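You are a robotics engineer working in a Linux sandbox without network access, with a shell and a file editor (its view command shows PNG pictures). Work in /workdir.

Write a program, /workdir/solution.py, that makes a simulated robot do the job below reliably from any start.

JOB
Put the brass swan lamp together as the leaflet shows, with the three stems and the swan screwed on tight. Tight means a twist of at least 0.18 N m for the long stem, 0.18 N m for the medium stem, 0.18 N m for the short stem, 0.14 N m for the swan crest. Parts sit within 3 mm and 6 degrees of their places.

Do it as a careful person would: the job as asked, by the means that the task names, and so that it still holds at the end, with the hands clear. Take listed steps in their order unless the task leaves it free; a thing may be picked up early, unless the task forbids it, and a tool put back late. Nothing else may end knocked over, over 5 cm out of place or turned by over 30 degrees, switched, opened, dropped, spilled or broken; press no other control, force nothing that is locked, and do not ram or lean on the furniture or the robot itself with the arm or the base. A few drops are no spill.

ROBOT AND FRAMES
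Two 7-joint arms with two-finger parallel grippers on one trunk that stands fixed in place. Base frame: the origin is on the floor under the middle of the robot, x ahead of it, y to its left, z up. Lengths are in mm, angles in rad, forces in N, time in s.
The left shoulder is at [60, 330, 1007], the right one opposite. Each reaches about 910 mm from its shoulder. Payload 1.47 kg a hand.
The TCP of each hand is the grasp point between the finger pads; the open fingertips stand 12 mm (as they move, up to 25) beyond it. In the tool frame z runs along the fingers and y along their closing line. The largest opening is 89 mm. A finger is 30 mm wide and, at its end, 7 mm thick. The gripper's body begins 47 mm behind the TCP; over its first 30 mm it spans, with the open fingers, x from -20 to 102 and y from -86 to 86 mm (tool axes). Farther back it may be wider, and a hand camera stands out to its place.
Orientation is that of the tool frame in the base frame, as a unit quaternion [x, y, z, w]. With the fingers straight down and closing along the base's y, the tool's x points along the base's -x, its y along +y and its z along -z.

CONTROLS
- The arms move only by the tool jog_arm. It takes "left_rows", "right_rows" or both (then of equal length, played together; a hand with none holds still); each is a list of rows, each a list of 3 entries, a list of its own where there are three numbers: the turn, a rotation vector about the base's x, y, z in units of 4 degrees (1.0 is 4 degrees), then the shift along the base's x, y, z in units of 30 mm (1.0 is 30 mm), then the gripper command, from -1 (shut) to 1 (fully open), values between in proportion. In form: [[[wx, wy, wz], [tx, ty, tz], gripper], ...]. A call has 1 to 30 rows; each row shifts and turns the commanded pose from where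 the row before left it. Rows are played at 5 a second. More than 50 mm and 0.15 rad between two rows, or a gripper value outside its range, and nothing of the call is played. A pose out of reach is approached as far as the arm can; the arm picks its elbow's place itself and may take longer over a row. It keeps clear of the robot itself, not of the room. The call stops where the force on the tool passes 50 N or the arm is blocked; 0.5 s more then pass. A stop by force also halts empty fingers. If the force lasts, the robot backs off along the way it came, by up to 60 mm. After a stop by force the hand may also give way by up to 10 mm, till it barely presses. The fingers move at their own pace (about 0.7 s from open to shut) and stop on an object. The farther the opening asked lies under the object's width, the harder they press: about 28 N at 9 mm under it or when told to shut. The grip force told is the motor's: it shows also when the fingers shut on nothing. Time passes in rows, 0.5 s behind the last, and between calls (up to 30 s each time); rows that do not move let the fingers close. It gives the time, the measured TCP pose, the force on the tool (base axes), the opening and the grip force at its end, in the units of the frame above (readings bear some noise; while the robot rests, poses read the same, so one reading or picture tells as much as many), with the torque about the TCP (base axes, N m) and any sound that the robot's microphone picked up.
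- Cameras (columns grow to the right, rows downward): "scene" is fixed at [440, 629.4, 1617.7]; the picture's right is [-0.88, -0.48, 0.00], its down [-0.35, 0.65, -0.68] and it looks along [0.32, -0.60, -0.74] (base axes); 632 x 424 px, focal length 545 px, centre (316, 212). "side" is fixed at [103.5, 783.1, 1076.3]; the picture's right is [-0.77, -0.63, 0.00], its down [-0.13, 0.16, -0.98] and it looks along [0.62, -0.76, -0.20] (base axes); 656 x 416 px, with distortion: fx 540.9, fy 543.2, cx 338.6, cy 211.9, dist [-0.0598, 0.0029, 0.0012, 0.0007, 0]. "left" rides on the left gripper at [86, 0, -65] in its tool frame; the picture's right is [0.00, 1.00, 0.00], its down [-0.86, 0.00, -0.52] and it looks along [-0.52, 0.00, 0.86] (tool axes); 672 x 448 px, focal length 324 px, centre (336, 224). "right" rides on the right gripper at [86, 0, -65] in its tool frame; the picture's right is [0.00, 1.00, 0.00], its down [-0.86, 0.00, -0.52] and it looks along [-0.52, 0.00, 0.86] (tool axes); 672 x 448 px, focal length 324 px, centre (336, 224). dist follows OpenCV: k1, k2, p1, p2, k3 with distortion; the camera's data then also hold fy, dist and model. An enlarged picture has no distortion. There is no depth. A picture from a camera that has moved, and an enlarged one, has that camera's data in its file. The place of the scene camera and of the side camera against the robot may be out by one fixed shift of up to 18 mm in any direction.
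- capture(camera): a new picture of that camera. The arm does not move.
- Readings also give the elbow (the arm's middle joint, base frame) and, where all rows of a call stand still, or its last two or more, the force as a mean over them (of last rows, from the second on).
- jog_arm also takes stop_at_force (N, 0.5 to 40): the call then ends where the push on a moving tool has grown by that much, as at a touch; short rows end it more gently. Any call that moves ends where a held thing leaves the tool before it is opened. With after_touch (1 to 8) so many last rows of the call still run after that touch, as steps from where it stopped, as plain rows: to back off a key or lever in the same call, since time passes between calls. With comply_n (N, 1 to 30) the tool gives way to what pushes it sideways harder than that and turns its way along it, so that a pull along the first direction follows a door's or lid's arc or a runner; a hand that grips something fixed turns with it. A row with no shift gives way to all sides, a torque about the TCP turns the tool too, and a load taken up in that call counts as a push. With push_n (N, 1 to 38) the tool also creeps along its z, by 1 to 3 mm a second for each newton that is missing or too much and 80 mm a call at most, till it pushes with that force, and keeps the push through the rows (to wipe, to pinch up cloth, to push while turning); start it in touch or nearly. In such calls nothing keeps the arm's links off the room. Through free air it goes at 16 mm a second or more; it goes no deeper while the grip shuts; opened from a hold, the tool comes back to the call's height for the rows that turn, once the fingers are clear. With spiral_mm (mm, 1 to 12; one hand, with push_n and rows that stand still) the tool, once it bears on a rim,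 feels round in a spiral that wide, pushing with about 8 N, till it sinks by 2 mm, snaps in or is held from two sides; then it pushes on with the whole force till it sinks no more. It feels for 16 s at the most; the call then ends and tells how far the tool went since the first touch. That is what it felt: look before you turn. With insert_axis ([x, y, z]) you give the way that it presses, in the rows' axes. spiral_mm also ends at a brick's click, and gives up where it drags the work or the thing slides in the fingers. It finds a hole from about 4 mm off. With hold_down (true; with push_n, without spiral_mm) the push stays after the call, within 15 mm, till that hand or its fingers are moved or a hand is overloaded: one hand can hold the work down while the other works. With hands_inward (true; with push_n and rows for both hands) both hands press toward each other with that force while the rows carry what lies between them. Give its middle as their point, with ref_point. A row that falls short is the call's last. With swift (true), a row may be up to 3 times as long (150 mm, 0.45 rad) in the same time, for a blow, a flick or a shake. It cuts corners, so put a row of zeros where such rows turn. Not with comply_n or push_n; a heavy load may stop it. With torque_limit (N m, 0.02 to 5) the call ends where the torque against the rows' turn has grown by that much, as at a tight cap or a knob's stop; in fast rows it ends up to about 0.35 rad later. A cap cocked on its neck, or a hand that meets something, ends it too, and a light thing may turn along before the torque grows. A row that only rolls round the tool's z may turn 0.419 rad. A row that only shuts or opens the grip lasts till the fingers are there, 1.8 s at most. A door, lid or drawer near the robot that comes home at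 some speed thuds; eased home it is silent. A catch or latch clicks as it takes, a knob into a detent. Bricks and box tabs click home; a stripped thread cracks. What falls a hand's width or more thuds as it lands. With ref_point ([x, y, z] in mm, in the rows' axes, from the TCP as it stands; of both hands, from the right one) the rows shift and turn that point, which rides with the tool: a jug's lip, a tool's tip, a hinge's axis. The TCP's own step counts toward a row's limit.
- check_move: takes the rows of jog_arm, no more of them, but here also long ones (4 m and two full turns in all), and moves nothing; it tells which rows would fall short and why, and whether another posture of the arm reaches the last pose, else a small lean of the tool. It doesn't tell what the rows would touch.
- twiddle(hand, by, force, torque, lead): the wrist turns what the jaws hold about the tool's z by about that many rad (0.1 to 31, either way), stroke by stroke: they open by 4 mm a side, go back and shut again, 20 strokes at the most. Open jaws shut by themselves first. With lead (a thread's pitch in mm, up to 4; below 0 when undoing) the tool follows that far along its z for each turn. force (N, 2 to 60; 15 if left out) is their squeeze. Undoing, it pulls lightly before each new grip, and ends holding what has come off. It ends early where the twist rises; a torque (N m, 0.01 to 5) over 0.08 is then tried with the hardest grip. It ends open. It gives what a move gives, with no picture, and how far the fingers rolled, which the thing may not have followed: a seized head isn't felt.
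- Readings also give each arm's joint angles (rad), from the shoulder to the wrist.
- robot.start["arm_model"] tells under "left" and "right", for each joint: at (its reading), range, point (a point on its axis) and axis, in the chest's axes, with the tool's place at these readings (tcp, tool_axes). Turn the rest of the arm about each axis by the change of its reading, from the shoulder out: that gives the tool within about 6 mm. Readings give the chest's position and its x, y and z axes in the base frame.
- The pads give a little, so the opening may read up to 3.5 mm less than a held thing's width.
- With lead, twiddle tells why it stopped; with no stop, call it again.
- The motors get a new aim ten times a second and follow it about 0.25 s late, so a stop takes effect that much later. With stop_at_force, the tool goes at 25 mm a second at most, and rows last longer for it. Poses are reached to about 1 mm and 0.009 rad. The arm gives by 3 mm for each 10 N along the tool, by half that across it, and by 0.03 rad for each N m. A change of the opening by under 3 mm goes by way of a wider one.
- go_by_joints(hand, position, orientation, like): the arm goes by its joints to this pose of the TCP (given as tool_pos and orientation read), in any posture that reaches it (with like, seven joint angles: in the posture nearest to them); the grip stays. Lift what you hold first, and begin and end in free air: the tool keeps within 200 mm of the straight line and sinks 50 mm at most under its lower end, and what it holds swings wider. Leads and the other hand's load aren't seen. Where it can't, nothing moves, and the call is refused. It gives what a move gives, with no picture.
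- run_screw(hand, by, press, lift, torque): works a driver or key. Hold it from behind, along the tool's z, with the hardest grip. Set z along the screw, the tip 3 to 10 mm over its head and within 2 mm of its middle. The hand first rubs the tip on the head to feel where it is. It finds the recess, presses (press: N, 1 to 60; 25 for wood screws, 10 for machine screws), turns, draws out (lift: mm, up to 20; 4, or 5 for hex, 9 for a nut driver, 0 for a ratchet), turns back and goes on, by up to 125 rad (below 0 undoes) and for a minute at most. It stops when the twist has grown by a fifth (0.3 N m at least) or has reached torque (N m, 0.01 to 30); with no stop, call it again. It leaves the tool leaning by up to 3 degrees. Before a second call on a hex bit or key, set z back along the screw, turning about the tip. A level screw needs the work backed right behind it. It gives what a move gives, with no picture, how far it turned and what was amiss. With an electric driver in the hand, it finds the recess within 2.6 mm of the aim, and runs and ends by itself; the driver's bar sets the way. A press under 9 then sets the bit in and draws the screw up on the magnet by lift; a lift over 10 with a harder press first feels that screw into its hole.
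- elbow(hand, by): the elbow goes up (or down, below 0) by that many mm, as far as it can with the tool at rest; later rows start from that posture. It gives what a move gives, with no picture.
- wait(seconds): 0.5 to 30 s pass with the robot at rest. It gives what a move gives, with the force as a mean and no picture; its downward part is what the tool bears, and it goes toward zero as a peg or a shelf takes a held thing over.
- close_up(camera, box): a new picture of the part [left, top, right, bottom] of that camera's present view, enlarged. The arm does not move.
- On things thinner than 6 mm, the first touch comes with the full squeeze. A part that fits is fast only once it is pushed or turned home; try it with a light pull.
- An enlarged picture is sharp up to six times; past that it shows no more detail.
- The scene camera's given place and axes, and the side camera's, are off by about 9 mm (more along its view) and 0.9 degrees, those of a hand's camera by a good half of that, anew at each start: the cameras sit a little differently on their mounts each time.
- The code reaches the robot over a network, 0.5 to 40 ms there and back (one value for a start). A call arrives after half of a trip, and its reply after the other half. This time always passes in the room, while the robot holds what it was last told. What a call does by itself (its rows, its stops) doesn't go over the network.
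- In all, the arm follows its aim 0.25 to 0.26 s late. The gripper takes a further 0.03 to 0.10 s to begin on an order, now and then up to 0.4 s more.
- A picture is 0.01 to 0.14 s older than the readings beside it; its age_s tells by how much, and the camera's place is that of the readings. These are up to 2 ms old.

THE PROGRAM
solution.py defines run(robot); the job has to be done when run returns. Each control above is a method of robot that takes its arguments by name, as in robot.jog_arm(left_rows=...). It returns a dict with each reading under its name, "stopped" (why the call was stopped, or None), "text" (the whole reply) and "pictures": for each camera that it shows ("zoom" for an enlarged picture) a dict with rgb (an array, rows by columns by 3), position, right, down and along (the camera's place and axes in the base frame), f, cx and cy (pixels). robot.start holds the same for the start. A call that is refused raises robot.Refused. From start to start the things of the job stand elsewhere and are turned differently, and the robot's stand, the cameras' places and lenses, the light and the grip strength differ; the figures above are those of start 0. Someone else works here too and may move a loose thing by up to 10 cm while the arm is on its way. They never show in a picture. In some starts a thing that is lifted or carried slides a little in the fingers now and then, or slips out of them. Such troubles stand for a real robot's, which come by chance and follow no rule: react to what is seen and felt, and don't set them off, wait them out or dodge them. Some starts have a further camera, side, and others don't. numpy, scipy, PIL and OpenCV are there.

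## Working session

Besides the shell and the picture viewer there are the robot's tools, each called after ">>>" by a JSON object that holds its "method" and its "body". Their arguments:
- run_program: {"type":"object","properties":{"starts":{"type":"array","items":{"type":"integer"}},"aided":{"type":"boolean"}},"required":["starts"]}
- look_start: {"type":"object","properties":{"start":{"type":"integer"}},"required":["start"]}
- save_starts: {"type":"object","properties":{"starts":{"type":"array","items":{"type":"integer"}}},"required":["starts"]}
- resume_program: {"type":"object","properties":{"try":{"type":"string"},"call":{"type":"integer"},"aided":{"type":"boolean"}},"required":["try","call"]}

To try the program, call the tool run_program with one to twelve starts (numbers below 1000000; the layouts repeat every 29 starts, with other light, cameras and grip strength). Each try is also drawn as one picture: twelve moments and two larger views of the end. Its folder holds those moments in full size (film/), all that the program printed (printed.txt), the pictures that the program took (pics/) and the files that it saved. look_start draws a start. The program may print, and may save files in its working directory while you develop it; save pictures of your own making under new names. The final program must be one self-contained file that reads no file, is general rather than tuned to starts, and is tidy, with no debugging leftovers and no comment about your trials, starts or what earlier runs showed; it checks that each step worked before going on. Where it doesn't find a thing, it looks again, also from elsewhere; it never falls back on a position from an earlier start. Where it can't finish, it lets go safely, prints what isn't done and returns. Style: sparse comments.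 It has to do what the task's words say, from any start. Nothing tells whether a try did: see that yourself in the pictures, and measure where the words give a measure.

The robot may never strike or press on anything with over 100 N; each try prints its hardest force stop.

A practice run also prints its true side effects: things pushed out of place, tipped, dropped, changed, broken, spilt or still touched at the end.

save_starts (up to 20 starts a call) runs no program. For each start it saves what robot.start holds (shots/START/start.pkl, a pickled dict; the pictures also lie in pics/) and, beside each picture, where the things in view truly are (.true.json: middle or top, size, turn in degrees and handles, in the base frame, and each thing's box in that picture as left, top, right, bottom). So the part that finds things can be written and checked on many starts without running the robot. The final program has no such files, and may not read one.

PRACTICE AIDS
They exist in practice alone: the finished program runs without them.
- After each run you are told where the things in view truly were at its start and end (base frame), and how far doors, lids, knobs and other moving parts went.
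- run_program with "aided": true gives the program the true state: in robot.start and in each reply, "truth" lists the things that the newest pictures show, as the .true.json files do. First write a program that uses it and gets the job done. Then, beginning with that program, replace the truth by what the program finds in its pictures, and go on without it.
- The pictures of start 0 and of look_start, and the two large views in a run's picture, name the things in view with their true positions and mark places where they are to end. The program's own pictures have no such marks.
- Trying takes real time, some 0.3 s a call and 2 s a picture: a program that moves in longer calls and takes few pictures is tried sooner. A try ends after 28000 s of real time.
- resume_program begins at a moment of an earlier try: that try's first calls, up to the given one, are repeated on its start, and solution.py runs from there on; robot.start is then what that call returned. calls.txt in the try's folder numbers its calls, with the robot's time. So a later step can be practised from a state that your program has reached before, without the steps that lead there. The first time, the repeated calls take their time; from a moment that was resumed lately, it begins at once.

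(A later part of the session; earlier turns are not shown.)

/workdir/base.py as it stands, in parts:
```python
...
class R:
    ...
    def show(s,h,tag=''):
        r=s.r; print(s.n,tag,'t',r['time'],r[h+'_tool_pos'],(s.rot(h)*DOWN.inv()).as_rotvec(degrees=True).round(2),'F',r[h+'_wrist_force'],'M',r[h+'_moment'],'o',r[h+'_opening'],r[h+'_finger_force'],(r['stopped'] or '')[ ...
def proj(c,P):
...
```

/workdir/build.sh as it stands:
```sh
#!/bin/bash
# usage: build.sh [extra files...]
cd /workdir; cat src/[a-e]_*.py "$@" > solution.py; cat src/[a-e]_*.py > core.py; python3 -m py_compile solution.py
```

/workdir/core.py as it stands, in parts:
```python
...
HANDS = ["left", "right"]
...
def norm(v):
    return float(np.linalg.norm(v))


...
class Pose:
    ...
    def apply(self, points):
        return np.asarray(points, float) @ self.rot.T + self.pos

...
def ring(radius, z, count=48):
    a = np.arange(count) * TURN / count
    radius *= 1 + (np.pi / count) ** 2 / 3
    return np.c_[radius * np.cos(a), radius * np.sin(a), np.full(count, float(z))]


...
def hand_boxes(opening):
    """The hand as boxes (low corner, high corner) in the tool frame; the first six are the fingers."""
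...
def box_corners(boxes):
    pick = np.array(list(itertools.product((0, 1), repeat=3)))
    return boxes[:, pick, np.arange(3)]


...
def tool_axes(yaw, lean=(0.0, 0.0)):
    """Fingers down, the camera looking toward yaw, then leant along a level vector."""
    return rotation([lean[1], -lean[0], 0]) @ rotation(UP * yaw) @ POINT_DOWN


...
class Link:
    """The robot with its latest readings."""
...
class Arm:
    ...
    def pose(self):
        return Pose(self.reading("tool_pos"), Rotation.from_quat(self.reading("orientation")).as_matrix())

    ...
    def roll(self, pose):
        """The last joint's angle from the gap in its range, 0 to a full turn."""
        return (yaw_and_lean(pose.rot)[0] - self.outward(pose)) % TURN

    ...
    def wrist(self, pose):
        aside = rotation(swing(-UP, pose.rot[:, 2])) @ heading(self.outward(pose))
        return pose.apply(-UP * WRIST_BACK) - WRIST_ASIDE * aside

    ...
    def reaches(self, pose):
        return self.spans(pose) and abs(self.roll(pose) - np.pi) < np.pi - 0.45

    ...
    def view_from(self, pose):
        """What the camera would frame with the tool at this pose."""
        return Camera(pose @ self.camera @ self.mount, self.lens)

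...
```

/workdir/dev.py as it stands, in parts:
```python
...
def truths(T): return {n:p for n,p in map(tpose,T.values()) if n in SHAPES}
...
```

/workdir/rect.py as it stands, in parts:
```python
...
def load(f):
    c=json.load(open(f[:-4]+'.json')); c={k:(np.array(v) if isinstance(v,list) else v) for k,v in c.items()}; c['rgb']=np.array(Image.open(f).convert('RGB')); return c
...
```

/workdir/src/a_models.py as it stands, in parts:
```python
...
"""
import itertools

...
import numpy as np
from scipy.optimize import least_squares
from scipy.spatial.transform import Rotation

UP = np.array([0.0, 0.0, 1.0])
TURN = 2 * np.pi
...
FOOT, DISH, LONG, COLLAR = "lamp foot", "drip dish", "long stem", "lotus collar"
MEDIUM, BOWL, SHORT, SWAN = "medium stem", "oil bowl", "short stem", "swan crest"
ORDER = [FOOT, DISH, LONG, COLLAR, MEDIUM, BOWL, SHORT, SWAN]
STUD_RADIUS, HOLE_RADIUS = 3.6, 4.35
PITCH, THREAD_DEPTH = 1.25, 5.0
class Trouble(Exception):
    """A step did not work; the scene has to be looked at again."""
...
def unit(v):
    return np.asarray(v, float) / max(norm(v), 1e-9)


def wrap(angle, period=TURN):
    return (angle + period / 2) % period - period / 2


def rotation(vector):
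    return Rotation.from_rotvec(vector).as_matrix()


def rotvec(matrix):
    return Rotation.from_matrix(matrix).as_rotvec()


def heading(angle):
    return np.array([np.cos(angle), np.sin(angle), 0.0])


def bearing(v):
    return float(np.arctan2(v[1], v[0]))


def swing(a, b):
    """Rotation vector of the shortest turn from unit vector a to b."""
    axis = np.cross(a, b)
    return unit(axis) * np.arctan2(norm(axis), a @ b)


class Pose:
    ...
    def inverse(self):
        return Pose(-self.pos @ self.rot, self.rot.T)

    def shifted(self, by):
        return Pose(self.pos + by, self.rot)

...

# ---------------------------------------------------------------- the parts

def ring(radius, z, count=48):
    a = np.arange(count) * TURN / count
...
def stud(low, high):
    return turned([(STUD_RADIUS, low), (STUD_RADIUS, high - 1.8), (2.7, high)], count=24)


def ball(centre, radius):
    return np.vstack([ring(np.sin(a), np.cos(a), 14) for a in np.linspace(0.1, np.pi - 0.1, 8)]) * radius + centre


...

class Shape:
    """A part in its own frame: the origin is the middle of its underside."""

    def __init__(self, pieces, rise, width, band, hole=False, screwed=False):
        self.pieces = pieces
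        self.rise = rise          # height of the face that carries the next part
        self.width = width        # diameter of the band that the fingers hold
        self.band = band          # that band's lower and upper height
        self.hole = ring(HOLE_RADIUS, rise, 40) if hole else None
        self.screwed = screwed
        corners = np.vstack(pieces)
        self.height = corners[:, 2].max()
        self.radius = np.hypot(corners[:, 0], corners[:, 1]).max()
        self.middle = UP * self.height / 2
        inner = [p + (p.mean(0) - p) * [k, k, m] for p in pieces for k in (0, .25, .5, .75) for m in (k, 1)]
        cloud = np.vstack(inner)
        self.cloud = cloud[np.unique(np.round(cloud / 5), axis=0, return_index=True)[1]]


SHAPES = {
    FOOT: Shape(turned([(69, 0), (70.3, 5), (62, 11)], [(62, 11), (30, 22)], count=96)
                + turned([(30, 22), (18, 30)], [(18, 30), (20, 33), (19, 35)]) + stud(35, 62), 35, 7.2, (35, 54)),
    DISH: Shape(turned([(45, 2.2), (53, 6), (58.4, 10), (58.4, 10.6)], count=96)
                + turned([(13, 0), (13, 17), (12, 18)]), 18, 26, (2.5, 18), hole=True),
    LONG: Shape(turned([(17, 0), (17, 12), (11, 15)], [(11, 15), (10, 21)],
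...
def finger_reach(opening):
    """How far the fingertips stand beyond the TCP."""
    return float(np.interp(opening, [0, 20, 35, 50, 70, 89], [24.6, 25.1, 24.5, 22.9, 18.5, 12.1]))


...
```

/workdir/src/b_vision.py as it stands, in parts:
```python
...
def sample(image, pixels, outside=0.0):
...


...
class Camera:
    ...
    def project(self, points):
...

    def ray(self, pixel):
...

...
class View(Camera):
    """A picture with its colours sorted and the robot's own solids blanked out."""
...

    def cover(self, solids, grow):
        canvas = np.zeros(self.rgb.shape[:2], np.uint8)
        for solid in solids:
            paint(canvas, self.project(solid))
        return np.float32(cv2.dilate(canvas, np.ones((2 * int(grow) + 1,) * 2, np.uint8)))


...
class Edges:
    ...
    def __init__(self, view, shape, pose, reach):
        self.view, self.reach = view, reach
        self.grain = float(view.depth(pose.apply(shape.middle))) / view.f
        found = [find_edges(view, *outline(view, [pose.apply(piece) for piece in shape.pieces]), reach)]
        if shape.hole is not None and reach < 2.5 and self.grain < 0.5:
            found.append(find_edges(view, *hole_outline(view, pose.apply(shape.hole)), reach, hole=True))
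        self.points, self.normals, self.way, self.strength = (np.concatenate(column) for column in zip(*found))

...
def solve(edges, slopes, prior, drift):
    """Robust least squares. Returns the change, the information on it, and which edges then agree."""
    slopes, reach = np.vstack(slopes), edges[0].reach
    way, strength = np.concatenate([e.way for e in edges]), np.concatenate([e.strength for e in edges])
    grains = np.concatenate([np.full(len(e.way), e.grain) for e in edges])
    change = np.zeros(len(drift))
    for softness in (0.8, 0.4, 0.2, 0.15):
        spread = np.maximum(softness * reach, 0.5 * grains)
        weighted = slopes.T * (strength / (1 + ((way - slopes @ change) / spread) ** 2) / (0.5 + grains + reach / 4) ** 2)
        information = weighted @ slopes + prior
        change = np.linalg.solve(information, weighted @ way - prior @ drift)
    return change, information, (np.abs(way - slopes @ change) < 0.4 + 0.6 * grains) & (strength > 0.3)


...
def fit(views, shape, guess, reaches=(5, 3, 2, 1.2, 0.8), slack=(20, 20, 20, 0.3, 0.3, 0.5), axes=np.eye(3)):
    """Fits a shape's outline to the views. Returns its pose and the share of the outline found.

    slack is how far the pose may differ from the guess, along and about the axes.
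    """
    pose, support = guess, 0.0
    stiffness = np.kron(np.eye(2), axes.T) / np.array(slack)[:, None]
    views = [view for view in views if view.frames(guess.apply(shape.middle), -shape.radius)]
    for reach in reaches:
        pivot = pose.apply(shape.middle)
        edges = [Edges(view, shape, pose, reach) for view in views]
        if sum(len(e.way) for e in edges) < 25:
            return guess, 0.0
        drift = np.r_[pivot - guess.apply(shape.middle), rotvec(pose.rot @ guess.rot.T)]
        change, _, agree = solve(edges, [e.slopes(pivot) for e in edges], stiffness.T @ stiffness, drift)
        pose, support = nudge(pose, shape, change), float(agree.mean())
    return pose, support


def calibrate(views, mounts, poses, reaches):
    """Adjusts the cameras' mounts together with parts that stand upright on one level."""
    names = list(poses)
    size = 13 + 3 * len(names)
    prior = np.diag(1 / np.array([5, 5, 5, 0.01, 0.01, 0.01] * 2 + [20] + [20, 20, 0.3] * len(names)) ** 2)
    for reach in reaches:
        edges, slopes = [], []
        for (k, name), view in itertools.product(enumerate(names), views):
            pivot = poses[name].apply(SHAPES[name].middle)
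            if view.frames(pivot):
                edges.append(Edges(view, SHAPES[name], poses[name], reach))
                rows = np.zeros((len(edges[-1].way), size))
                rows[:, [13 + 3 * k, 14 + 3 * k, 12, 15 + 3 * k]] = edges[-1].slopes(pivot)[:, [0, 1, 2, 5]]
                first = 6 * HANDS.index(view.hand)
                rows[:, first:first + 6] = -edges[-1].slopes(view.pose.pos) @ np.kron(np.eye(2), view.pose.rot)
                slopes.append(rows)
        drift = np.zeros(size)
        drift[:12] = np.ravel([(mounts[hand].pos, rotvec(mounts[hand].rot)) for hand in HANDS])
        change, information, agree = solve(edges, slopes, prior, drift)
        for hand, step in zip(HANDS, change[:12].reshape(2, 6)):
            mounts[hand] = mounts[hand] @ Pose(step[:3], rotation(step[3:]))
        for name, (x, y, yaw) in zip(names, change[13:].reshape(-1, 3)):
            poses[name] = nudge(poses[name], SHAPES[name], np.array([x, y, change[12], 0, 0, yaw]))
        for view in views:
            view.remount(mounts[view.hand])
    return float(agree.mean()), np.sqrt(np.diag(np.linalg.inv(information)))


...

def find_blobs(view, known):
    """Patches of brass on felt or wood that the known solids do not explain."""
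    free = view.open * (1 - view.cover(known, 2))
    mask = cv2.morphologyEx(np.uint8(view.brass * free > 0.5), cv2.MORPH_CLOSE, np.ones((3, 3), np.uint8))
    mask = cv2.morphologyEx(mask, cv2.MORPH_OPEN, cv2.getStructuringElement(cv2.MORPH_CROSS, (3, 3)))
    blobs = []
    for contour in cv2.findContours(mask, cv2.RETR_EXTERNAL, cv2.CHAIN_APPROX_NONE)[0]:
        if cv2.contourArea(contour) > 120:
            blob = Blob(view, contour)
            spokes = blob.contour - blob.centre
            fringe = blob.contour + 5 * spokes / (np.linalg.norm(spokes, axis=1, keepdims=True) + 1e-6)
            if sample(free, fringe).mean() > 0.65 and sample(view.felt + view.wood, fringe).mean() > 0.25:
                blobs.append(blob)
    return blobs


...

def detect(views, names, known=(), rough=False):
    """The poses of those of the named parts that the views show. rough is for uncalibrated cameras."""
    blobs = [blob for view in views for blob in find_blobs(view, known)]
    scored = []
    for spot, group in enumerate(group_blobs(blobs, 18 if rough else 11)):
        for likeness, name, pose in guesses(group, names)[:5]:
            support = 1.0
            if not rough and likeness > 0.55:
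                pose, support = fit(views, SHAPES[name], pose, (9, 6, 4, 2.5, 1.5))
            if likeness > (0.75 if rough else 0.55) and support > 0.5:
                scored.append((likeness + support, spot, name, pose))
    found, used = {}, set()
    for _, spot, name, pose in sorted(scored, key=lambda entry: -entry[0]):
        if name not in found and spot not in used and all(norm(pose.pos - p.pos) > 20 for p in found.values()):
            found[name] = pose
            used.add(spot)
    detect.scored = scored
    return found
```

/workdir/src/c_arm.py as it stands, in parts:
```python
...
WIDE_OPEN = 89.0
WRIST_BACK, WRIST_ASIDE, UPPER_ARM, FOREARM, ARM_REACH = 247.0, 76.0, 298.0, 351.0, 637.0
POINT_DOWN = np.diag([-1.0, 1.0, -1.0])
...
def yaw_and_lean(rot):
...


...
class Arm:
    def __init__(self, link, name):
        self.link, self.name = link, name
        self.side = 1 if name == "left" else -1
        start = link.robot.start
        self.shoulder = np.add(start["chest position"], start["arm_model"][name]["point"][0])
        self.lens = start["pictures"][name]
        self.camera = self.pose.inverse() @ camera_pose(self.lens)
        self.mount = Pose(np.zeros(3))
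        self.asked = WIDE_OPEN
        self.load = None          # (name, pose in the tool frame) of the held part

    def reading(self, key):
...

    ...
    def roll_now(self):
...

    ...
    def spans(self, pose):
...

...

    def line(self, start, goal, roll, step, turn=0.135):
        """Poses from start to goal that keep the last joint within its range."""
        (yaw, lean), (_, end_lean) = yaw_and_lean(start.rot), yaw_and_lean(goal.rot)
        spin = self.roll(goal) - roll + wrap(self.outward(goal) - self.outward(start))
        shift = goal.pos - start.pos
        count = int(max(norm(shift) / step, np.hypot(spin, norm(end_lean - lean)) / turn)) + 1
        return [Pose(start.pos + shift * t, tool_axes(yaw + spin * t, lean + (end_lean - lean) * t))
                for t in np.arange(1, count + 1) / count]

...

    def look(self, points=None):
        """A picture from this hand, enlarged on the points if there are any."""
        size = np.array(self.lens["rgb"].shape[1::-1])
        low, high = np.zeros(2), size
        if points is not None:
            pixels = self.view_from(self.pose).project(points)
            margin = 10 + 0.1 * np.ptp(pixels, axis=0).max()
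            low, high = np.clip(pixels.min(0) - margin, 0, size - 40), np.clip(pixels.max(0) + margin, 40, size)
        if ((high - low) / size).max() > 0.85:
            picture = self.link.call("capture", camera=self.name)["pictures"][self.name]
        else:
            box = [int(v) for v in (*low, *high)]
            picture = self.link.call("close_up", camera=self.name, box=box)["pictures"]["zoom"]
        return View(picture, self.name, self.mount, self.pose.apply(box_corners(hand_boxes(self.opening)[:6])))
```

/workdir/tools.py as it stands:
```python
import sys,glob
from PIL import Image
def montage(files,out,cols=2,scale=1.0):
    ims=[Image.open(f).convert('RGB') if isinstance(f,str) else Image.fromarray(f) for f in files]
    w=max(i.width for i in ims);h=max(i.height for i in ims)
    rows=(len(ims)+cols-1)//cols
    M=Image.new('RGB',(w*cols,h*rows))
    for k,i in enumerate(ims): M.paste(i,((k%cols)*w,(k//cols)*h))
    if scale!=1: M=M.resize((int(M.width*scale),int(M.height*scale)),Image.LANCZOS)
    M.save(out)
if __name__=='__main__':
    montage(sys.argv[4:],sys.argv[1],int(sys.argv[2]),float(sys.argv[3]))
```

```bash
cd /workdir && cat > tmp/cov.py <<'E'
from dev import *
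st=pickle.load(open('shots/0/start.pkl','rb'))
class R: start=st; Refused=Exception
link=Link(R); arms=[Arm(link,h) for h in HANDS]
print({k:v for k,v in st['arm_model']['left'].items()})
LAY=pickle.load(open('tmp/layouts.pkl','rb'))
pts=np.array([p.pos for T in LAY.values() for n,p in truths(T).items()]); print(pts.min(0),pts.max(0))
SURVEY=[((500,40,1050),60,(0.15,0.1)),((560,-40,1050),90,(0,0)),((560,130,1050),90,(0,0)),((570,260,960),90,(0.4,-0.2)),((620,200,1050),180,(0,0)),((540,100,960),-90,(0,0.4)),((570,210,1050),-90,(0,0)),((560,400,1050),-90,(0,0))]
X,Y=np.meshgrid(np.arange(300,901,50),np.arange(-600,601,50),indexing='ij'); C=np.zeros(X.shape,int)
for a in arms:
    for p,y,l in SURVEY:
        P=Pose([p[0],a.side*p[1],p[2]],tool_axes(np.radians(y)*a.side,(l[0],l[1]*a.side))); print(a.reaches(P),round(norm(a.wrist(P)-a.shoulder)),round(a.roll(P),2),end=' | ')
        c=a.view_from(P); pic=dict(a.lens,position=c.pose.pos,right=c.pose.rot[:,0],down=c.pose.rot[:,1],along=c.pose.rot[:,2])
        v=View(pic,a.name,a.mount,P.apply(box_corners(hand_boxes(4)[:6])))
        for i in np.ndindex(X.shape):
            C[i]+=sample(v.open,v.project(np.vstack([ring(25,758,8),ring(20,840,8)])+[X[i],Y[i],0])).min()>.9
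print(); print(C[::-1,::-1])
E
./py tmp/cov.py
```

```text
{'at': [0.68033, -0.30002, -0.25395, 2.07066, -0.07592, 1.36258, -2.68816], 'range': [[-3.05433, 3.05433], [-2.02458, 2.05949], [-3.05433, 3.05433], [-0.05236, 3.15905], [-3.05433, 3.05433], [-1.65806, 3.10669], [-3.05433, 3.05433]], 'point': [[60.0, 330.0, 0.0], [60.0, 330.0, 0.0], [-7.3, 384.5, 279.9], [38.7, 364.2, 294.9], [356.9, 215.8, 299.7], [356.9, 215.8, 299.7], [425.3, 182.5, 202.7]], 'axis': [[0.0, 0.0, -1.0], [0.6291, 0.7774, 0.0], [0.2297, -0.1859, -0.9553], [0.4224, 0.9034, -0.0742], [-0.8797, 0.4283, 0.2068], [0.4377, 0.8991, 0.0], [0.0, 0.0, 1.0]], 'slides': [False, False, False, False, False, False, False], 'tcp': [425.3, 182.5, 52.9], 'tool_axes': [[-1.0, -0.0005, 0.0001], [-0.0005, 1.0, 0.0], [0.0, 0.0, -1.0]]}
[ 329. -573.  725.] [824. 456. 758.]
True 519 1.71 | True 618 2.21 | True 546 1.95 | True 375 1.62 | True 577 3.37 | True 543 5.31 | True 534 4.94 | True 518 4.57 | True 519 4.57 | True 618 4.08 | True 546 4.33 | True 375 4.66 | True 577 2.91 | True 543 0.97 | True 534 1.34 | True 518 1.71 | 
[[0 0 1 2 2 2 3 3 4 4 4 4 4 4 4 4 4 3 3 2 2 2 0 0 0]
 [0 0 0 0 2 3 3 4 5 5 4 5 4 5 4 5 5 4 3 3 2 0 0 0 0]
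 [0 0 0 1 1 3 3 5 5 5 4 5 6 5 4 5 5 5 3 3 1 1 0 0 0]
 [0 0 0 1 1 2 3 4 5 5 5 7 8 7 6 5 5 4 3 2 1 1 0 0 0]
 [0 0 0 1 2 2 4 5 6 7 8 8 8 8 8 7 6 5 4 2 2 1 0 0 0]
 [0 0 0 2 2 2 3 5 5 5 7 7 6 7 7 5 5 5 3 2 2 2 0 0 0]
 [0 0 0 2 2 2 2 3 5 5 5 7 6 7 5 5 5 3 2 2 2 2 0 0 0]
 [0 0 1 2 2 3 4 4 6 5 5 6 6 6 5 5 6 4 4 3 2 2 1 0 0]
 [0 0 1 2 2 3 3 4 5 5 6 6 6 6 6 5 5 4 3 3 2 2 1 0 0]
 [0 1 1 2 3 3 5 4 5 6 8 7 6 7 8 6 5 4 5 3 3 2 1 1 0]
 [1 2 2 3 2 2 3 4 5 6 7 5 4 5 7 6 5 4 3 2 2 3 2 2 1]
 [2 2 2 2 2 2 3 4 6 6 7 5 4 5 7 6 6 4 3 2 2 2 2 2 2]
 [1 1 0 0 1 2 2 2 5 5 2 4 4 4 2 5 5 2 2 2 1 0 0 1 2]]
```

```bash
cd /workdir && python3 - <<'E'
s=open('src/a_models.py').read()
i=s.index('class Shape'); j=s.index('SHAPES = {')
s=s[:i]+'''class Shape:
    """A part in its own frame: the origin is the middle of its underside."""

    def __init__(self, pieces, rise=0, width=0, band=None, hole=False, screwed=False):
        self.pieces = pieces
        self.rise = rise          # height of the face that carries the next part
        self.width = width        # diameter of the band that the fingers hold
        self.band = band          # that band's lower and upper height
        self.hole = ring(HOLE_RADIUS, rise, 40) if hole else None
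        self.screwed = screwed
        inner = np.vstack([p + (p.mean(0) - p) * [k, k, m] for k in (0, .25, .5, .75) for m in (k, 1) for p in pieces])
        self.cloud = inner[np.unique(np.round(inner / 5), axis=0, return_index=True)[1]]
        self.height = inner[:, 2].max()
        self.radius = np.hypot(inner[:, 0], inner[:, 1]).max()
        self.middle = UP * self.cloud[:, 2].mean()

    def solids(self, pose):
        return [pose.apply(piece) for piece in self.pieces]


'''+s[j:]
s=s.replace("35, 7.2, (35, 54))","35, 7.2, (37, 60))").replace("from scipy.optimize import least_squares\n","")
open('src/a_models.py','w').write(s)
s=open('src/b_vision.py').read()
s=s.replace("[pose.apply(piece) for piece in shape.pieces]","shape.solids(pose)")
s=s.replace('''    def cover(self''','''    def without(self, solids):
        view = copy.copy(self)
        view.open = self.open * (1 - self.cover(solids, 2))
        return view

    def cover(self''')
s=s.replace('''def find_blobs(view, known):
    """Patches of brass on felt or wood that the known solids do not explain."""
    free = view.open * (1 - view.cover(known, 2))
''','''def find_blobs(view):
    """Patches of brass on felt or wood."""
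''').replace("view.brass * free","view.brass * view.open").replace("sample(free, fringe)","sample(view.open, fringe)")
s=s.replace("def detect(views, names, known=(), rough=False)","def detect(views, names, rough=False)").replace("find_blobs(view, known)","find_blobs(view)").replace("    detect.scored = scored\n","")
s=s.replace("return float(agree.mean()), np.sqrt(np.diag(np.linalg.inv(information)))","return float(agree.mean())")
s=s.replace("change, information, agree = solve","change, agree = solve").replace("change, _, agree = solve","change, agree = solve").replace("return change, information, (np","return change, (np")
s=s.replace('''        information = weighted @ slopes + prior
        change = np.linalg.solve(information,''','''        change = np.linalg.solve(weighted @ slopes + prior,''').replace("Returns the change, the information on it, and which","Returns the change and which")
open('src/b_vision.py','w').write(s)
s=open('src/a_models.py').read().replace("import itertools","import copy\nimport itertools"); open('src/a_models.py','w').write(s)
s=open('src/c_arm.py').read()
i=s.index('    def line(')
s=s[:i]+'''    def drawn_in(self, pose):
        """The pose, shifted toward the shoulder as far as its reach demands."""
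        for _ in range(30):
            if not self.spans(pose):
                pose = pose.shifted(-8 * heading(self.outward(pose)))
        return pose

    def line(self, start, goal, roll, step):
        """Poses from start to goal that keep the last joint within its range."""
        (yaw, lean), (_, end_lean) = yaw_and_lean(start.rot), yaw_and_lean(goal.rot)
        spin = self.roll(goal) - roll + wrap(self.outward(goal) - self.outward(start))
        shift = goal.pos - start.pos
        count = int(max(norm(shift) / step, np.hypot(spin, norm(end_lean - lean)) / 0.12)) + 1
        return [Pose(start.pos + shift * t, tool_axes(yaw + spin * t, lean + (end_lean - lean) * t))
                for t in np.arange(1, count + 1) / count]

    def path(self, stops, step=30):
        poses = self.line(self.pose, stops[0], self.roll_now(), step)
        for start, goal in zip(stops, stops[1:]):
            poses += self.line(start, goal, self.roll(start), step)
        return poses

    def rows(self, poses):
        chain = [self.pose] + list(poses)
        return [[(np.degrees(rotvec(b.rot @ a.rot.T)) / 4).tolist(), ((b.pos - a.pos) / 30).tolist(),
                 2 * self.asked / WIDE_OPEN - 1] for a, b in zip(chain, chain[1:])]

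    def can_follow(self, poses):
        rows = self.rows(poses[::-(len(poses) // 30 + 1)][::-1])
        try:
            return "would fall short" not in self.link.call("check_move", **{f"{self.name}_rows": rows})["text"]
        except Trouble:
            return False

    def jog(self, poses, **options):
        """Plays the poses and returns why the arm stopped, if it did."""
        rows = self.rows(poses)
        for first in range(0, len(rows), 30):
            reply = self.link.call("jog_arm", **{f"{self.name}_rows": rows[first:first + 30]}, **options)
            self.check_load()
            if reply["stopped"]:
                return reply["stopped"]
        return None

    def follow(self, poses):
        stopped = self.jog(poses)
        if stopped:
            raise Trouble(stopped)
        miss = self.pose.inverse() @ poses[-1]
        if norm(miss.pos) > 8 or norm(rotvec(miss.rot)) > 0.06:
            raise Trouble(f"the {self.name} arm fell short")

    def move(self, goal, step=30):
        self.follow(self.path([goal], step))

    def settle(self, goal, tolerance=0.5):
        for _ in range(6):
            miss = goal.pos - self.pose.pos
            if norm(miss[:2]) < tolerance and abs(miss[2]) < 1 and norm(rotvec(goal.rot @ self.pose.rot.T)) < 0.012:
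                return
            self.move(goal)

    def feel(self, goal, force, step=4.0):
        """Goes straight to the position, or till something pushes back. Returns whether something did."""
        count = int(norm(goal - self.pose.pos) / step) + 1
        places = np.linspace(self.pose.pos, goal, count + 1)[1:]
        return bool(self.jog([Pose(place, self.pose.rot) for place in places], stop_at_force=force))

    def fingers(self, opening):
        self.asked = float(min(opening, WIDE_OPEN))
        self.jog([self.pose])

    def grip(self, name):
        self.fingers(0)
        if abs(self.opening - SHAPES[name].width) > 4.5 or self.reading("finger_force") < 8:
            raise Trouble(f"the fingers missed the {name}")

    def check_load(self):
        if self.load and (self.opening < 3 or "left the tool" in (self.link.state["stopped"] or "")):
            name, self.load = self.load, None
            raise Trouble(f"the {name} slipped out of the fingers")

    def view_from(self, pose):
        """What the camera would frame with the tool at this pose."""
        return Camera(pose @ self.camera @ self.mount, self.lens)

'''+s[s.index('    def look('):]
s=s.replace('''self.load = None          # (name, pose in the tool frame) of the held part''','''self.load = None          # the held part's name
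        self.hold = None          # its pose in the tool frame''')
open('src/c_arm.py','w').write(s)
E
cat > src/d_plan.py <<'E'


# ---------------------------------------------------------------- the scene and what fits into it

BOARD_THICKNESS, PEG_HEIGHT = 18.0, 9.0
HOVER = 14.0
HAND_CORNERS = 8 * 6  # the fingers' share of box_corners(hand_boxes())


def gap(points, boxes):
    """The least distance from the points to the boxes."""
    outside = np.maximum(np.maximum(boxes[:, :1] - points, points - boxes[:, 1:]), 0)
    return float(np.sqrt(np.einsum("ijk,ijk->ij", outside, outside).min(initial=1e6)))


def line_gap(points, start, end):
    along = np.clip((points - start) @ unit(end - start), 0, norm(end - start))
    return float(np.linalg.norm(points - start - np.outer(along, unit(end - start)), axis=1).min(initial=1e3))


class Scene:
    def __init__(self):
        self.parts = {}
        self.built = [FOOT]
        self.board, self.half = None, None  # the felt's middle and half its depth and width
        self.pegs, self.fixed = [], np.zeros((0, 3))

    def map_board(self, views, level):
        """Finds the felt's rectangle and the pegs that stand in it."""
        grid = np.dstack([*np.meshgrid(np.arange(150, 1100, 2.0), np.arange(-800, 800, 2.0)), np.full((800, 475), level)])
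        views = [view.without(self.solids(self.parts)) for view in views]

        def felt_share(points):
            seen = [sample(np.dstack([view.felt * view.open, view.open]), view.project(points)) for view in views]
            felt, count = np.moveaxis(sum(seen), 2, 0)
            return (felt + 0.25) / (count + 0.5)

        felt = cv2.morphologyEx(np.uint8(felt_share(grid) > 0.6), cv2.MORPH_OPEN, np.ones((5, 5), np.uint8))
        felt = cv2.morphologyEx(felt, cv2.MORPH_CLOSE, np.ones((25, 25), np.uint8))
        contours = cv2.findContours(felt, cv2.RETR_EXTERNAL, cv2.CHAIN_APPROX_SIMPLE)[0]
        if not contours:
            raise Trouble("the felt board is not in sight")
        column, row = max(contours, key=cv2.contourArea)[:, 0].T
        middle, size, angle = cv2.minAreaRect(np.float32(grid[row, column, :2]))
        self.board = Pose([*middle, level], rotation(UP * wrap(np.radians(angle), np.pi / 2)))
        self.half = np.sort(size) / 2
        specks = np.uint8((felt_share(grid + UP * PEG_HEIGHT / 2) < 0.3) & (self.inset(grid) > 12))
        centres = np.int32(cv2.connectedComponentsWithStats(specks)[3][1:].round())
        self.pegs = [grid[row, column] for column, row in centres]
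        corners = np.array([(1, 1), (1, -1), (-1, -1), (-1, 1), (1, 1)]) * (self.half + 5)
        rim = np.vstack([np.linspace(a, b, 110) for a, b in zip(corners, corners[1:])])
        self.fixed = np.vstack([self.board.apply(np.c_[rim, np.full(len(rim), -2.0)])]
                               + [ring(3, PEG_HEIGHT, 4) + peg for peg in self.pegs])

    def inset(self, points):
        """How far the points lie inside the felt's edge."""
        return (self.half - np.abs(self.board.inverse().apply(points)[..., :2])).min(axis=-1)

    def headroom(self, points):
        """How far the points stay above the table and before the leaflet, which leans back behind the board."""
        back, _, height = self.board.inverse().apply(points).T
        leaflet = np.maximum(self.half[0] + 28 + 0.45 * height - back, height - 262)
        return float(np.minimum(height + BOARD_THICKNESS * (self.inset(points) < -8), leaflet).min())

    def others(self, names):
        return [name for name in self.parts if name not in names]

    def solids(self, names):
        return [solid for name in names for solid in SHAPES[name].solids(self.parts[name])]

    def cloud(self, names):
        return np.vstack([np.zeros((0, 3))] + [self.parts[name].apply(SHAPES[name].cloud) for name in names])

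    def obstacles(self, *but):
        return np.vstack([self.fixed, self.cloud(self.others(but))])

    def seat(self, name):
        """Where the part's underside lies in the finished lamp."""
        return self.parts[FOOT].pos + UP * sum(SHAPES[below].rise for below in ORDER[:ORDER.index(name)])

    def stud_top(self, name):
        below = [part for part in ORDER[:ORDER.index(name)] if SHAPES[part].hole is None][-1]
        return self.seat(below) + UP * SHAPES[below].height

    def clearance(self, arm, pose, opening, obstacles, load=None, hold=None):
        boxes = hand_boxes(opening)
        local = pose.inverse().apply(obstacles)
        wrist, flange = arm.wrist(pose), pose.apply(-UP * WRIST_BACK)
        elbow = arm.elbow(wrist)
        gaps = [gap(local[(np.abs(local - [20, 0, -130]) < [115, 115, 190]).all(1)], boxes) - 2.5,
                self.headroom(pose.apply(box_corners(boxes).reshape(-1, 3))),
                min(self.headroom([wrist, elbow]), line_gap(obstacles, flange, wrist),
                    line_gap(obstacles, wrist, elbow)) - 55]
        if load:
            x, y, z = (pose @ hold).inverse().apply(obstacles).T
            shape = SHAPES[load]
            gaps.append(np.maximum(np.hypot(x, y) - shape.radius, np.maximum(-z, z - shape.height)).min())
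            gaps.append(self.headroom((pose @ hold).apply(shape.cloud)))
        return min(gaps)

    def route(self, arm, goal):
        """Poses that take the hand, and what it holds, to the goal through free air."""
        start, obstacles = arm.pose, self.obstacles(arm.load)

        def room(pose):
            return self.clearance(arm, pose, max(arm.opening, arm.asked), obstacles, arm.load, arm.hold)

        def raised(pose, height):
            return arm.drawn_in(pose.shifted(UP * max(height - pose.pos[2], 0)))

        def detours():
            heights = min(start.pos[2], goal.pos[2]) + np.array([0, 40, 80, 130, 190, 250, 310, 380])
            heights = sorted([*heights, max(start.pos[2], goal.pos[2])])
            yield []
            for height in heights:
                yield [raised(start, height), raised(goal, height)]
            for height, side, rot in itertools.product(heights, (0, 1, -1, 2, -2), (start.rot, goal.rot)):
                place = self.parts[FOOT].pos - 220 * heading(-0.8 * side * arm.side)
                yield [raised(start, height), arm.drawn_in(Pose([*place[:2], height], rot)), raised(goal, height)]

        ends = [(pose, room(pose) - 1) for pose in (start, goal)]
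        for stops in detours():
            poses = arm.path([stop for stop in stops if norm(stop.pos - start.pos) > 1] + [goal], 20 if arm.load else 30)
            needed = [min(20, *(have + 0.1 * norm(pose.pos - end.pos) for end, have in ends)) for pose in poses]
            if all(room(pose) > max(need, -2) for pose, need in zip(poses, needed)) and arm.can_follow(poses):
                return poses
        raise Trouble(f"the {arm.name} arm has no free way")

    def viewpoints(self, arm, target, side, stances, but=()):
        """Free tool poses that show the target from the arm's left or right side, best first."""
        obstacles, screens, found = self.obstacles(arm.load), self.cloud(self.others([arm.load, *but])), []
        for (rank, (distance, slant)), roll in itertools.product(enumerate(stances), (1.57, 1.1, 2.1, 0.65, 2.6)):
            toward = heading(bearing(target - arm.shoulder) + side * roll)
            rot = tool_axes(bearing(toward), max(slant - 0.45, 0) * toward)
            eye = target + distance * (np.cos(slant) * UP - np.sin(slant) * toward)
            pose = Pose(eye - rot @ arm.camera.pos, rot)
            if arm.reaches(pose) and self.clearance(arm, pose, WIDE_OPEN, obstacles, arm.load, arm.hold) > 25:
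                hidden = max(0, 1 - line_gap(screens, eye, 1.3 * target - 0.3 * eye) / 45)
                found.append((0.4 * rank + 0.4 * abs(roll - 1.57) + 3 * hidden, pose))
        return [pose for _, pose in sorted(found, key=lambda entry: entry[0])]

    def grasp(self, arm, name, part, rot, obstacles):
        """With the tool turned so against the part: the firmest free grasp, its opening and its firmness."""
        shape, tip = SHAPES[name], finger_reach(SHAPES[name].width)
        band = np.outer(np.linspace(*shape.band, 12), UP)
        shut, options = hand_boxes(shape.width + 1), []
        for aside, depth in itertools.product((0, -4, 4, -8, 8), (15, 12, 10, 8, 7, 6, 5, 4, 3, 2, 1)):
            tool = Pose(band.mean(0) - rot @ [aside, 0, tip - depth], rot)
            x, _, z = tool.inverse().apply(band).T
            firmness = np.clip(np.minimum(15 - np.abs(x), tip - z), 0, 13).mean() * np.ptp(shape.band)
            options.append((firmness - 0.2 * abs(aside), tool))
        for firmness, tool in sorted(options, key=lambda option: -option[0]):
            pose = part @ tool
            if firmness < 14 or not arm.reaches(pose):
                break
            if shape.screwed:
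                fits = gap(tool.inverse().apply(shape.cloud), shut + [[-2, 0, -2], [2, 0, 2]]) > 0
            else:
                fits = tool.apply(box_corners(shut))[..., 2].min() > shape.band[0] + 1.5
            for opening in shape.width + np.array([13] if name == BOWL else [24, 12]) if fits else ():
                if min(self.clearance(arm, pose, width, obstacles) for width in (shape.width, opening)) > 1.5:
                    return pose, opening, firmness
        return None

    def way_out(self, arm, pose, opening, name, part, obstacles):
        """Where the open hand can draw back to from a grasp, so that it is clear of the part."""
        cloud, back = part.apply(SHAPES[name].cloud), -pose.rot[:, 2]
        slab = np.array([[(-20, -60, -100), (20, 60, 25)]], float)
        for way in (back, UP, unit(back + pose.rot[:, 0]), pose.rot[:, 0], -pose.rot[:, 0]):
            for length in range(10, 130, 10):
                out = pose.shifted(way * length)
                if not arm.spans(out) or self.clearance(arm, out, opening, obstacles) < 1.5:
                    break
                if gap(out.inverse().apply(cloud), slab) > 18:
                    return out
        return None

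    def grasps(self, arms, name, part):
        """(arm, grasp, opening, pose to come from) for the part, best first."""
        obstacles, found = self.obstacles(name), []
        if part.tilt > 0.8:
            spins, tilts = bearing(part.rot[2]) + np.array([0, np.pi]), np.arange(0.55, 2.0, 0.15)
        else:
            spins = np.arange(16) * TURN / 16 if name != SWAN else np.add.outer([0, np.pi], [0, 0.2, -0.2]).ravel()
            tilts = np.array([0, 0.13, 0.26, 0.39, 0.52, 0.7])
        for arm, spin, tilt in itertools.product(arms, spins, np.unique([tilts, -tilts])):
            rot = rotation(UP * spin) @ rotation([0, tilt, 0]) @ POINT_DOWN
            rough = part @ Pose(UP * SHAPES[name].band[0], rot)
            grasp = rough.rot[2, 2] < -0.5 and arm.reaches(rough) and self.grasp(arm, name, part, rot, obstacles)
            if grasp:
                pose, opening, firmness = grasp
                cost = 3 * abs(tilt) + 40 / firmness + 20 / opening + self.strain(arm, pose, opening, obstacles)
                found.append((cost + (2 * abs(np.sin(spin)) if name == SWAN else 0), arm, pose, opening))
        for _, arm, pose, opening in sorted(found, key=lambda entry: entry[0]):
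            out = self.way_out(arm, pose, opening, name, part, obstacles)
            if out and self.clearance(arm, pose.shifted(UP * 25), opening, obstacles) > 1.5:
                yield arm, pose, opening, out

    def strain(self, arm, pose, opening, obstacles):
        """A cost for a pose that is awkward for the arm or brings it near to other things."""
        lean, outward = yaw_and_lean(pose.rot)[1], heading(arm.outward(pose))[:2]
        stretch = max(norm(arm.wrist(pose) - arm.shoulder) - 590, 0) / 100
        crowd = max(0, 1 - gap(pose.inverse().apply(obstacles[::3]), hand_boxes(opening)) / 30)
        return 0.08 * (arm.roll(pose) - np.pi) ** 2 + 2 * (norm(lean) - lean @ outward) + stretch + crowd

    def placings(self, arm, name, hold, targets, lift, opening):
        """(pose, pose above it, way out) that set the held part at one of the targets, best first."""
        obstacles, found = self.obstacles(name), []
        for target in targets:
            pose = target @ hold.inverse()
            above = pose.shifted(UP * lift)
            if arm.reaches(pose) and arm.reaches(above):
                found.append((self.strain(arm, above, opening, obstacles), target, pose, above))
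        for _, target, pose, above in sorted(found, key=lambda entry: entry[0]):
            if min(self.clearance(arm, p, opening, obstacles) for p in (pose, above)) > 1.5:
                out = self.way_out(arm, pose, opening, name, target, obstacles)
                if out:
                    yield pose, above, out

    def seatings(self, arm, name, hold, opening):
        seat = self.seat(name) + UP * THREAD_DEPTH * SHAPES[name].screwed
        targets = [Pose(seat, rotation(UP * TURN * k / 24)) for k in range(24)]
        return self.placings(arm, name, hold, targets, (self.stud_top(name) - seat)[2] + HOVER, opening)

    def felt_spots(self, inset, spacing):
        x, y = np.meshgrid(*(np.arange(-half + inset, half - inset, spacing) for half in self.half))
        return self.board.apply(np.c_[x.ravel(), y.ravel(), np.zeros(x.size)])

    def footprints(self, *but):
        """Points on the felt's level beneath the pegs and the other parts."""
        points = np.vstack([self.cloud(self.others(but))] + [ring(4, 0, 6) + peg for peg in self.pegs])
        return np.unique(np.round(points * [1, 1, 0] / 3) * 3, axis=0) + UP * self.board.pos[2]
E
sed -i '/^HAND_CORNERS/d' src/d_plan.py
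cat > src/e_job.py <<'E'


# ---------------------------------------------------------------- the job

# The left hand's first looks at the table: place, yaw and lean. The right hand mirrors them.
SURVEY = [((560, 380, 1050), 1.57, (0, 0)), ((570, 260, 960), 1.57, (0.4, -0.2)), ((560, 130, 1050), 1.57, (0, 0)),
          ((500, 40, 1050), 1.05, (0.15, 0.1)), ((560, -40, 1050), 1.57, (0, 0)), ((620, 200, 1050), 3.14, (0, 0)),
          ((540, 100, 960), -1.57, (0, 0.4)), ((570, 210, 1050), -1.57, (0, 0)), ((560, 380, 1050), -1.57, (0, 0)),
          ((590, 530, 1050), -2.0, (0, 0))]
# Distance and slant of the camera, in order of preference.
FROM_ABOVE = [(230, 0.42), (250, 0.7), (320, 0.42), (330, 0.75), (420, 0.6), (420, 0.95)]
FROM_ASIDE = [(240, 0.8), (290, 0.7), (300, 0.95), (360, 0.7), (420, 0.9)]
FROM_AFAR = [(360, 0.35), (400, 0.6), (450, 0.35), (460, 0.85)]

EASY_REACH, SCREW_REACH = 590.0, 630.0  # level distances from a shoulder to the lamp
TIGHT = {LONG: 0.18, MEDIUM: 0.18, SHORT: 0.18, SWAN: 0.14}
TRIES = 7


def note(*a):
    pass


class Job:
    def __init__(self, robot):
        self.link = Link(robot)
        self.arms = [Arm(self.link, name) for name in HANDS]
        self.scene = Scene()
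        self.done = []

    def run(self):
        try:
            self.attempt(self.survey)
            self.attempt(self.place_foot)
            for name in ORDER[1:]:
                self.attempt(self.add, name)
                self.done.append(name)
            print("The lamp is assembled and tight.")
        except Trouble as trouble:
            print(f"Stopped: {trouble}. Not done: {', '.join(n for n in ORDER[1:] if n not in self.done)}.")
        for arm in sorted(self.arms, key=lambda arm: arm.load is None):
            for step in (self.let_go, self.park):
                with contextlib.suppress(Trouble):
                    step(arm)

    def attempt(self, step, *arguments):
        for left in reversed(range(TRIES)):
            try:
                return step(*arguments)
            except Trouble as trouble:
                if not left:
                    raise
                print(f"Trying again: {trouble}.")
                note("TROUBLE", str(trouble))
                for arm in self.arms:
                    if not arm.load:
                        with contextlib.suppress(Trouble):
                            self.let_go(arm)

    # ------------------------------------------------------------ getting about

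    def rest(self, arm):
        return arm.upright(arm.shoulder + [350, 190 * arm.side, 70], np.pi)

    def park(self, arm):
        if norm(arm.pose.pos - self.rest(arm).pos) > 20:
            arm.follow(self.scene.route(arm, self.rest(arm)) if self.scene.board else arm.path([self.rest(arm)]))

    def make_way(self, arm):
        self.park(self.arms[arm is self.arms[0]])

    def go(self, arm, goal):
        self.make_way(arm)
        arm.follow(self.scene.route(arm, goal))

    def distances(self, place):
        return [norm((place - arm.shoulder)[:2]) for arm in self.arms]

    def nearest(self, place):
        return self.arms[int(np.argmin(self.distances(place)))]

    def let_go(self, arm):
        """Sets down what the hand holds, opens it and draws it back."""
        if arm.load:
            self.set_aside(arm)
        if arm.exit is not None:
            exit_way, arm.exit = arm.exit, None
            arm.fingers(arm.clear_opening)
            arm.move(arm.pose.shifted(exit_way), 10)

    # ------------------------------------------------------------ looking

    def survey(self):
        """Calibrates both hand cameras and finds the board and the parts."""
        views, scene = [], self.scene
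        for arm in self.arms:
            self.make_way(arm)
            arm.asked = 4.0
            for place, yaw, lean in SURVEY:
                mirror = np.array([1, arm.side, 1])
                arm.move(Pose(place * mirror, tool_axes(yaw * arm.side, lean * mirror[:2])), 40)
                views.append(arm.look())
            arm.asked = WIDE_OPEN
        mounts = {arm.name: arm.mount for arm in self.arms}
        for rough, reaches in ((True, (14, 10, 7, 5, 3, 2)), (False, (5, 3, 2, 1.5, 1.5))):
            scene.parts = detect(views, ORDER, rough)
            upright = {name: pose for name, pose in scene.parts.items() if pose.tilt < 0.1}
            if len(upright) < 3:
                raise Trouble("too few parts are in sight")
            level = np.median([pose.pos[2] for pose in upright.values()])
            standing = {name: levelled(pose, level) for name, pose in upright.items()
                        if abs(pose.pos[2] - level) < (25 if rough else 5)}
            agreement = calibrate(views, mounts, standing, reaches)
            note("calibrate", rough, list(standing), agreement, [(m.pos, np.degrees(rotvec(m.rot))) for m in mounts.values()])
        if agreement < 0.6:
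            raise Trouble("the pictures do not agree with each other")
        for arm in self.arms:
            arm.mount = mounts[arm.name]
        scene.parts.update(standing)
        scene.map_board(views, next(iter(standing.values())).pos[2])
        note("board", scene.board.pos, scene.half, scene.pegs)
        for name in ORDER:
            if name not in scene.parts:
                self.search(name, scene.board.pos, views)
            note("seen", name, scene.parts[name])

    def look_at(self, arm, target, stances, but=(), points=None):
        """Pictures of the target from two sides."""
        views = []
        for side in (1, -1) if arm.roll_now() < np.pi else (-1, 1):
            for pose in self.scene.viewpoints(arm, target, side, stances, but)[:4]:
                self.make_way(arm)
                try:
                    route = self.scene.route(arm, pose)
                except Trouble:
                    continue
                arm.follow(route)
                if not arm.load and arm.asked < WIDE_OPEN:
                    arm.fingers(WIDE_OPEN)
                views.append(arm.look(points))
                break
        return views

    def only(self, views, *names):
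        """The views with all other parts blanked out."""
        held = [arm for arm in self.arms if arm.load and arm.load not in names]
        solids = self.scene.solids(self.scene.others([*names, *(arm.load for arm in held)]))
        solids += [solid for arm in held for solid in SHAPES[arm.load].solids(arm.pose @ arm.hold)]
        return [view.without(solids) for view in views]

    def search(self, name, near, views=()):
        """Looks for a part where unexplained brass shows, then ever farther from a place."""
        scene, visited, views = self.scene, [], list(views)
        level = scene.board.pos[2] + 15
        grid = sorted(scene.felt_spots(0, scene.half[0] * 0.99), key=lambda spot: norm(spot - near))
        while True:
            found = detect(self.only(views[-6:], name), [name] + [n for n in ORDER if n not in scene.parts and n != name])
            scene.parts.update(found)
            if name in found:
                return
            blobs = [blob for view in self.only(views, name) for blob in find_blobs(view) if blob.ray[2] < -0.3]
            hints = [blob.view.pose.pos + blob.ray * (level - blob.view.pose.pos[2]) / blob.ray[2] for blob in blobs]
            hints = sorted((hint for hint in hints if scene.inset(hint) > -150), key=lambda hint: norm(hint - near))
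            fresh = [spot for spot in hints + [near] + grid if all(norm((spot - old)[:2]) > 45 for old in visited)]
            if not fresh:
                raise Trouble(f"the {name} is nowhere in sight")
            visited.append(np.r_[fresh[0][:2], level])
            note("search", name, visited[-1], len(hints))
            views += self.look_at(self.nearest(fresh[0]), visited[-1], FROM_AFAR, [name])

    def locate(self, name):
        """Measures a loose part where it was last seen, or finds it anew."""
        scene, shape = self.scene, SHAPES[name]
        for _ in range(3):
            guess = scene.parts[name]
            middle = guess.apply(shape.middle)
            views = self.look_at(self.nearest(middle), middle, FROM_ABOVE, [name], ball(middle, shape.radius + 45))
            pose, support = fit(self.only(views, name), shape, guess, (8, 5, 3, 2, 1.2, 1))
            note("locate", name, pose, support, len(views))
            if support > 0.55:
                if pose.tilt < 0.05 and abs(pose.pos[2] - scene.board.pos[2]) < 3:
                    pose = fit(self.only(views, name), shape, levelled(pose, scene.board.pos[2]), (2, 1.2, 1),
                               (5, 5, 0.1, 0.001, 0.001, 0.2))[0]
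                scene.parts[name] = pose
                note("located", name, pose)
                return
            self.search(name, middle, views)
        raise Trouble(f"the {name} cannot be made out")

    def fit_lamp(self, views, reaches):
        """Fits what has been built to the views. Returns how far it lies from its known place, and the support."""
        scene = self.scene
        foot = Pose(scene.parts[FOOT].pos)
        lamp = Shape([solid - foot.pos for solid in scene.solids(scene.built)])
        pose, support = fit(self.only(views, *scene.built), lamp, foot, reaches, (20, 20, 0.02, 1e-4, 1e-4, 0.02))
        return (pose.pos - foot.pos) * [1, 1, 0], support

    def inspect_lamp(self, arm):
        """Measures where the lamp stands and returns the pictures."""
        scene = self.scene
        for _ in range(3):
            top, foot = scene.built[-1], scene.parts[FOOT].pos
            target = scene.parts[top].pos if top != FOOT else foot + UP * 30
            views = self.look_at(arm, target, FROM_ASIDE, scene.built, scene.cloud(scene.built[-4:]))
            shift, support = self.fit_lamp(views, (8, 5, 3, 2, 1.2, 1))
            note("lamp", FOOT, Pose(foot + shift), support, arm.name, len(views), shift)
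            if support < 0.45:
                shift = self.find_lamp()
            for name in scene.built:
                scene.parts[name] = scene.parts[name].shifted(shift)
            if support >= 0.45:
                return views
        raise Trouble("the lamp cannot be made out")

    def find_lamp(self):
        """How far the lamp has been moved, as seen from well above."""
        scene = self.scene
        foot = scene.parts[FOOT].pos
        views = self.only(self.look_at(self.nearest(foot), foot, [(470, 0.5), (520, 0.7)], scene.built), *scene.built)
        shifts = np.array(list(itertools.product(range(-130, 131, 4), range(-130, 131, 4), [0])), float)
        scores = np.zeros(len(shifts))
        for view, (radius, sign) in itertools.product(views, ((63, 1), (77, -1))):
            pixels = view.project(foot + shifts[:, None] + ring(radius, 5))
            scores += sign * sample((view.brass - 0.5) * view.open, pixels).sum(1)
        return shifts[np.argmax(scores)]

    def look_at_load(self, arm):
        """Measures how the part sits between the fingers."""
        shape = SHAPES[arm.load]
        guess = arm.pose @ arm.hold
        views = self.only([arm.look(guess.apply(shape.cloud * [1.3, 1.3, 1]))], arm.load)
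        pose, support = fit(views, shape, guess, (8, 5, 3, 2, 1.2, 0.8, 0.6), (6, 2, 6, 0.01, 0.05, 0.2), arm.pose.rot)
        hold = arm.pose.inverse() @ pose
        note("inhand", arm.load, pose, support, hold.pos - arm.hold.pos, np.degrees(rotvec(hold.rot @ arm.hold.rot.T)), arm.opening)
        if support < 0.4:
            return False
        # The pads keep the part's axis in the plane midway between them.
        axis = hold.rot[:, 2]
        arm.hold = Pose(hold.pos * [1, 0, 1], rotation(swing(axis, unit(axis * [1, 0, 1]))) @ hold.rot)
        return True

    def confirm(self, arm, name):
        """Makes sure that the part before the hand is still where it was measured."""
        shape, known = SHAPES[name], self.scene.parts[name]
        views = self.only([arm.look(known.apply(shape.cloud * [1.3, 1.3, 1]))], name)
        pose, support = fit(views, shape, known, (4, 2.5, 1.5, 1), (5, 5, 1, 0.02, 0.02, 0.1))
        note("confirm", name, pose, support, pose.pos - known.pos)
        if support < 0.4 or norm(pose.pos - known.pos) > 5:
            raise Trouble(f"the {name} is no longer where it was")

    # ------------------------------------------------------------ handling

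    def take(self, name, arm, grasp, opening, out):
        self.go(arm, out)
        arm.fingers(opening)
        arm.settle(out, 1.0)
        self.confirm(arm, name)
        arm.exit, arm.clear_opening = out.pos - grasp.pos, opening
        if arm.feel(grasp.pos, 4) and norm(arm.pose.pos - grasp.pos) > 3:
            raise Trouble(f"the fingers met something on their way to the {name}")
        self.confirm(arm, name)
        arm.grip(name)
        note("gripped", arm.opening, arm.reading("wrist_force"), arm.pose.pos - grasp.pos)

    def lift(self, name, arm):
        arm.load, arm.hold = name, arm.pose.inverse() @ self.scene.parts[name]
        if SHAPES[name].hole is not None:
            self.scene.pegs.append(self.scene.parts[name].pos)
        with self.carrying(arm):
            arm.move(arm.pose.shifted(UP * 25), 8)

    @contextlib.contextmanager
    def carrying(self, arm):
        """Keeps track of where a part comes down if it is lost on the way."""
        name = arm.load
        try:
            yield
        except Trouble:
            self.scene.parts[name] = levelled(arm.pose @ arm.hold, self.scene.board.pos[2])
            raise

    def choose_grasp(self, name, part, placings):
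        """The best grasp from which the arm can go on to one of the placings."""
        for arm, grasp, opening, out in itertools.islice(self.scene.grasps(self.arms, name, part), 60):
            for pose, above, _ in itertools.islice(placings(arm, name, grasp.inverse() @ part, opening), 2):
                self.make_way(arm)
                if arm.can_follow(arm.path([out, grasp, grasp.shifted(UP * 25), above, pose])):
                    note("grasp", name, arm.name, yaw_and_lean(grasp.rot), arm.roll(grasp), (grasp.inverse() @ part).pos, opening, "place", yaw_and_lean(pose.rot), arm.roll(pose))
                    return arm, grasp, opening, out
        return None

    def stagings(self, arm, name, hold, opening, keep_free=()):
        """Placings on free felt from where the part can go on to the lamp."""
        scene, shape = self.scene, SHAPES[name]
        taken = np.vstack([scene.footprints(name), *keep_free])
        spots = [(max(self.distances(spot)) - 3 * min(np.linalg.norm(taken - spot, axis=1).min() - shape.radius, 70), spot)
                 for spot in scene.felt_spots(40, 25) if np.linalg.norm(taken - spot, axis=1).min() > shape.radius + 15]
        spots = [spot for _, spot in sorted(spots, key=lambda entry: entry[0])]
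        for spot in spots[:40:4]:
            targets = [Pose(spot, rotation(UP * TURN * k / 12)) for k in range(12)]
            yield from itertools.islice(scene.placings(arm, name, hold, targets, 25, opening), 1)
        lying = scene.parts[name].rot
        for spot in spots[:40:4] if scene.parts[name].tilt > 0.8 else ():
            rot = rotation(UP * (bearing(self.nearest(spot).shoulder - spot) - bearing(lying[:, 2]))) @ lying
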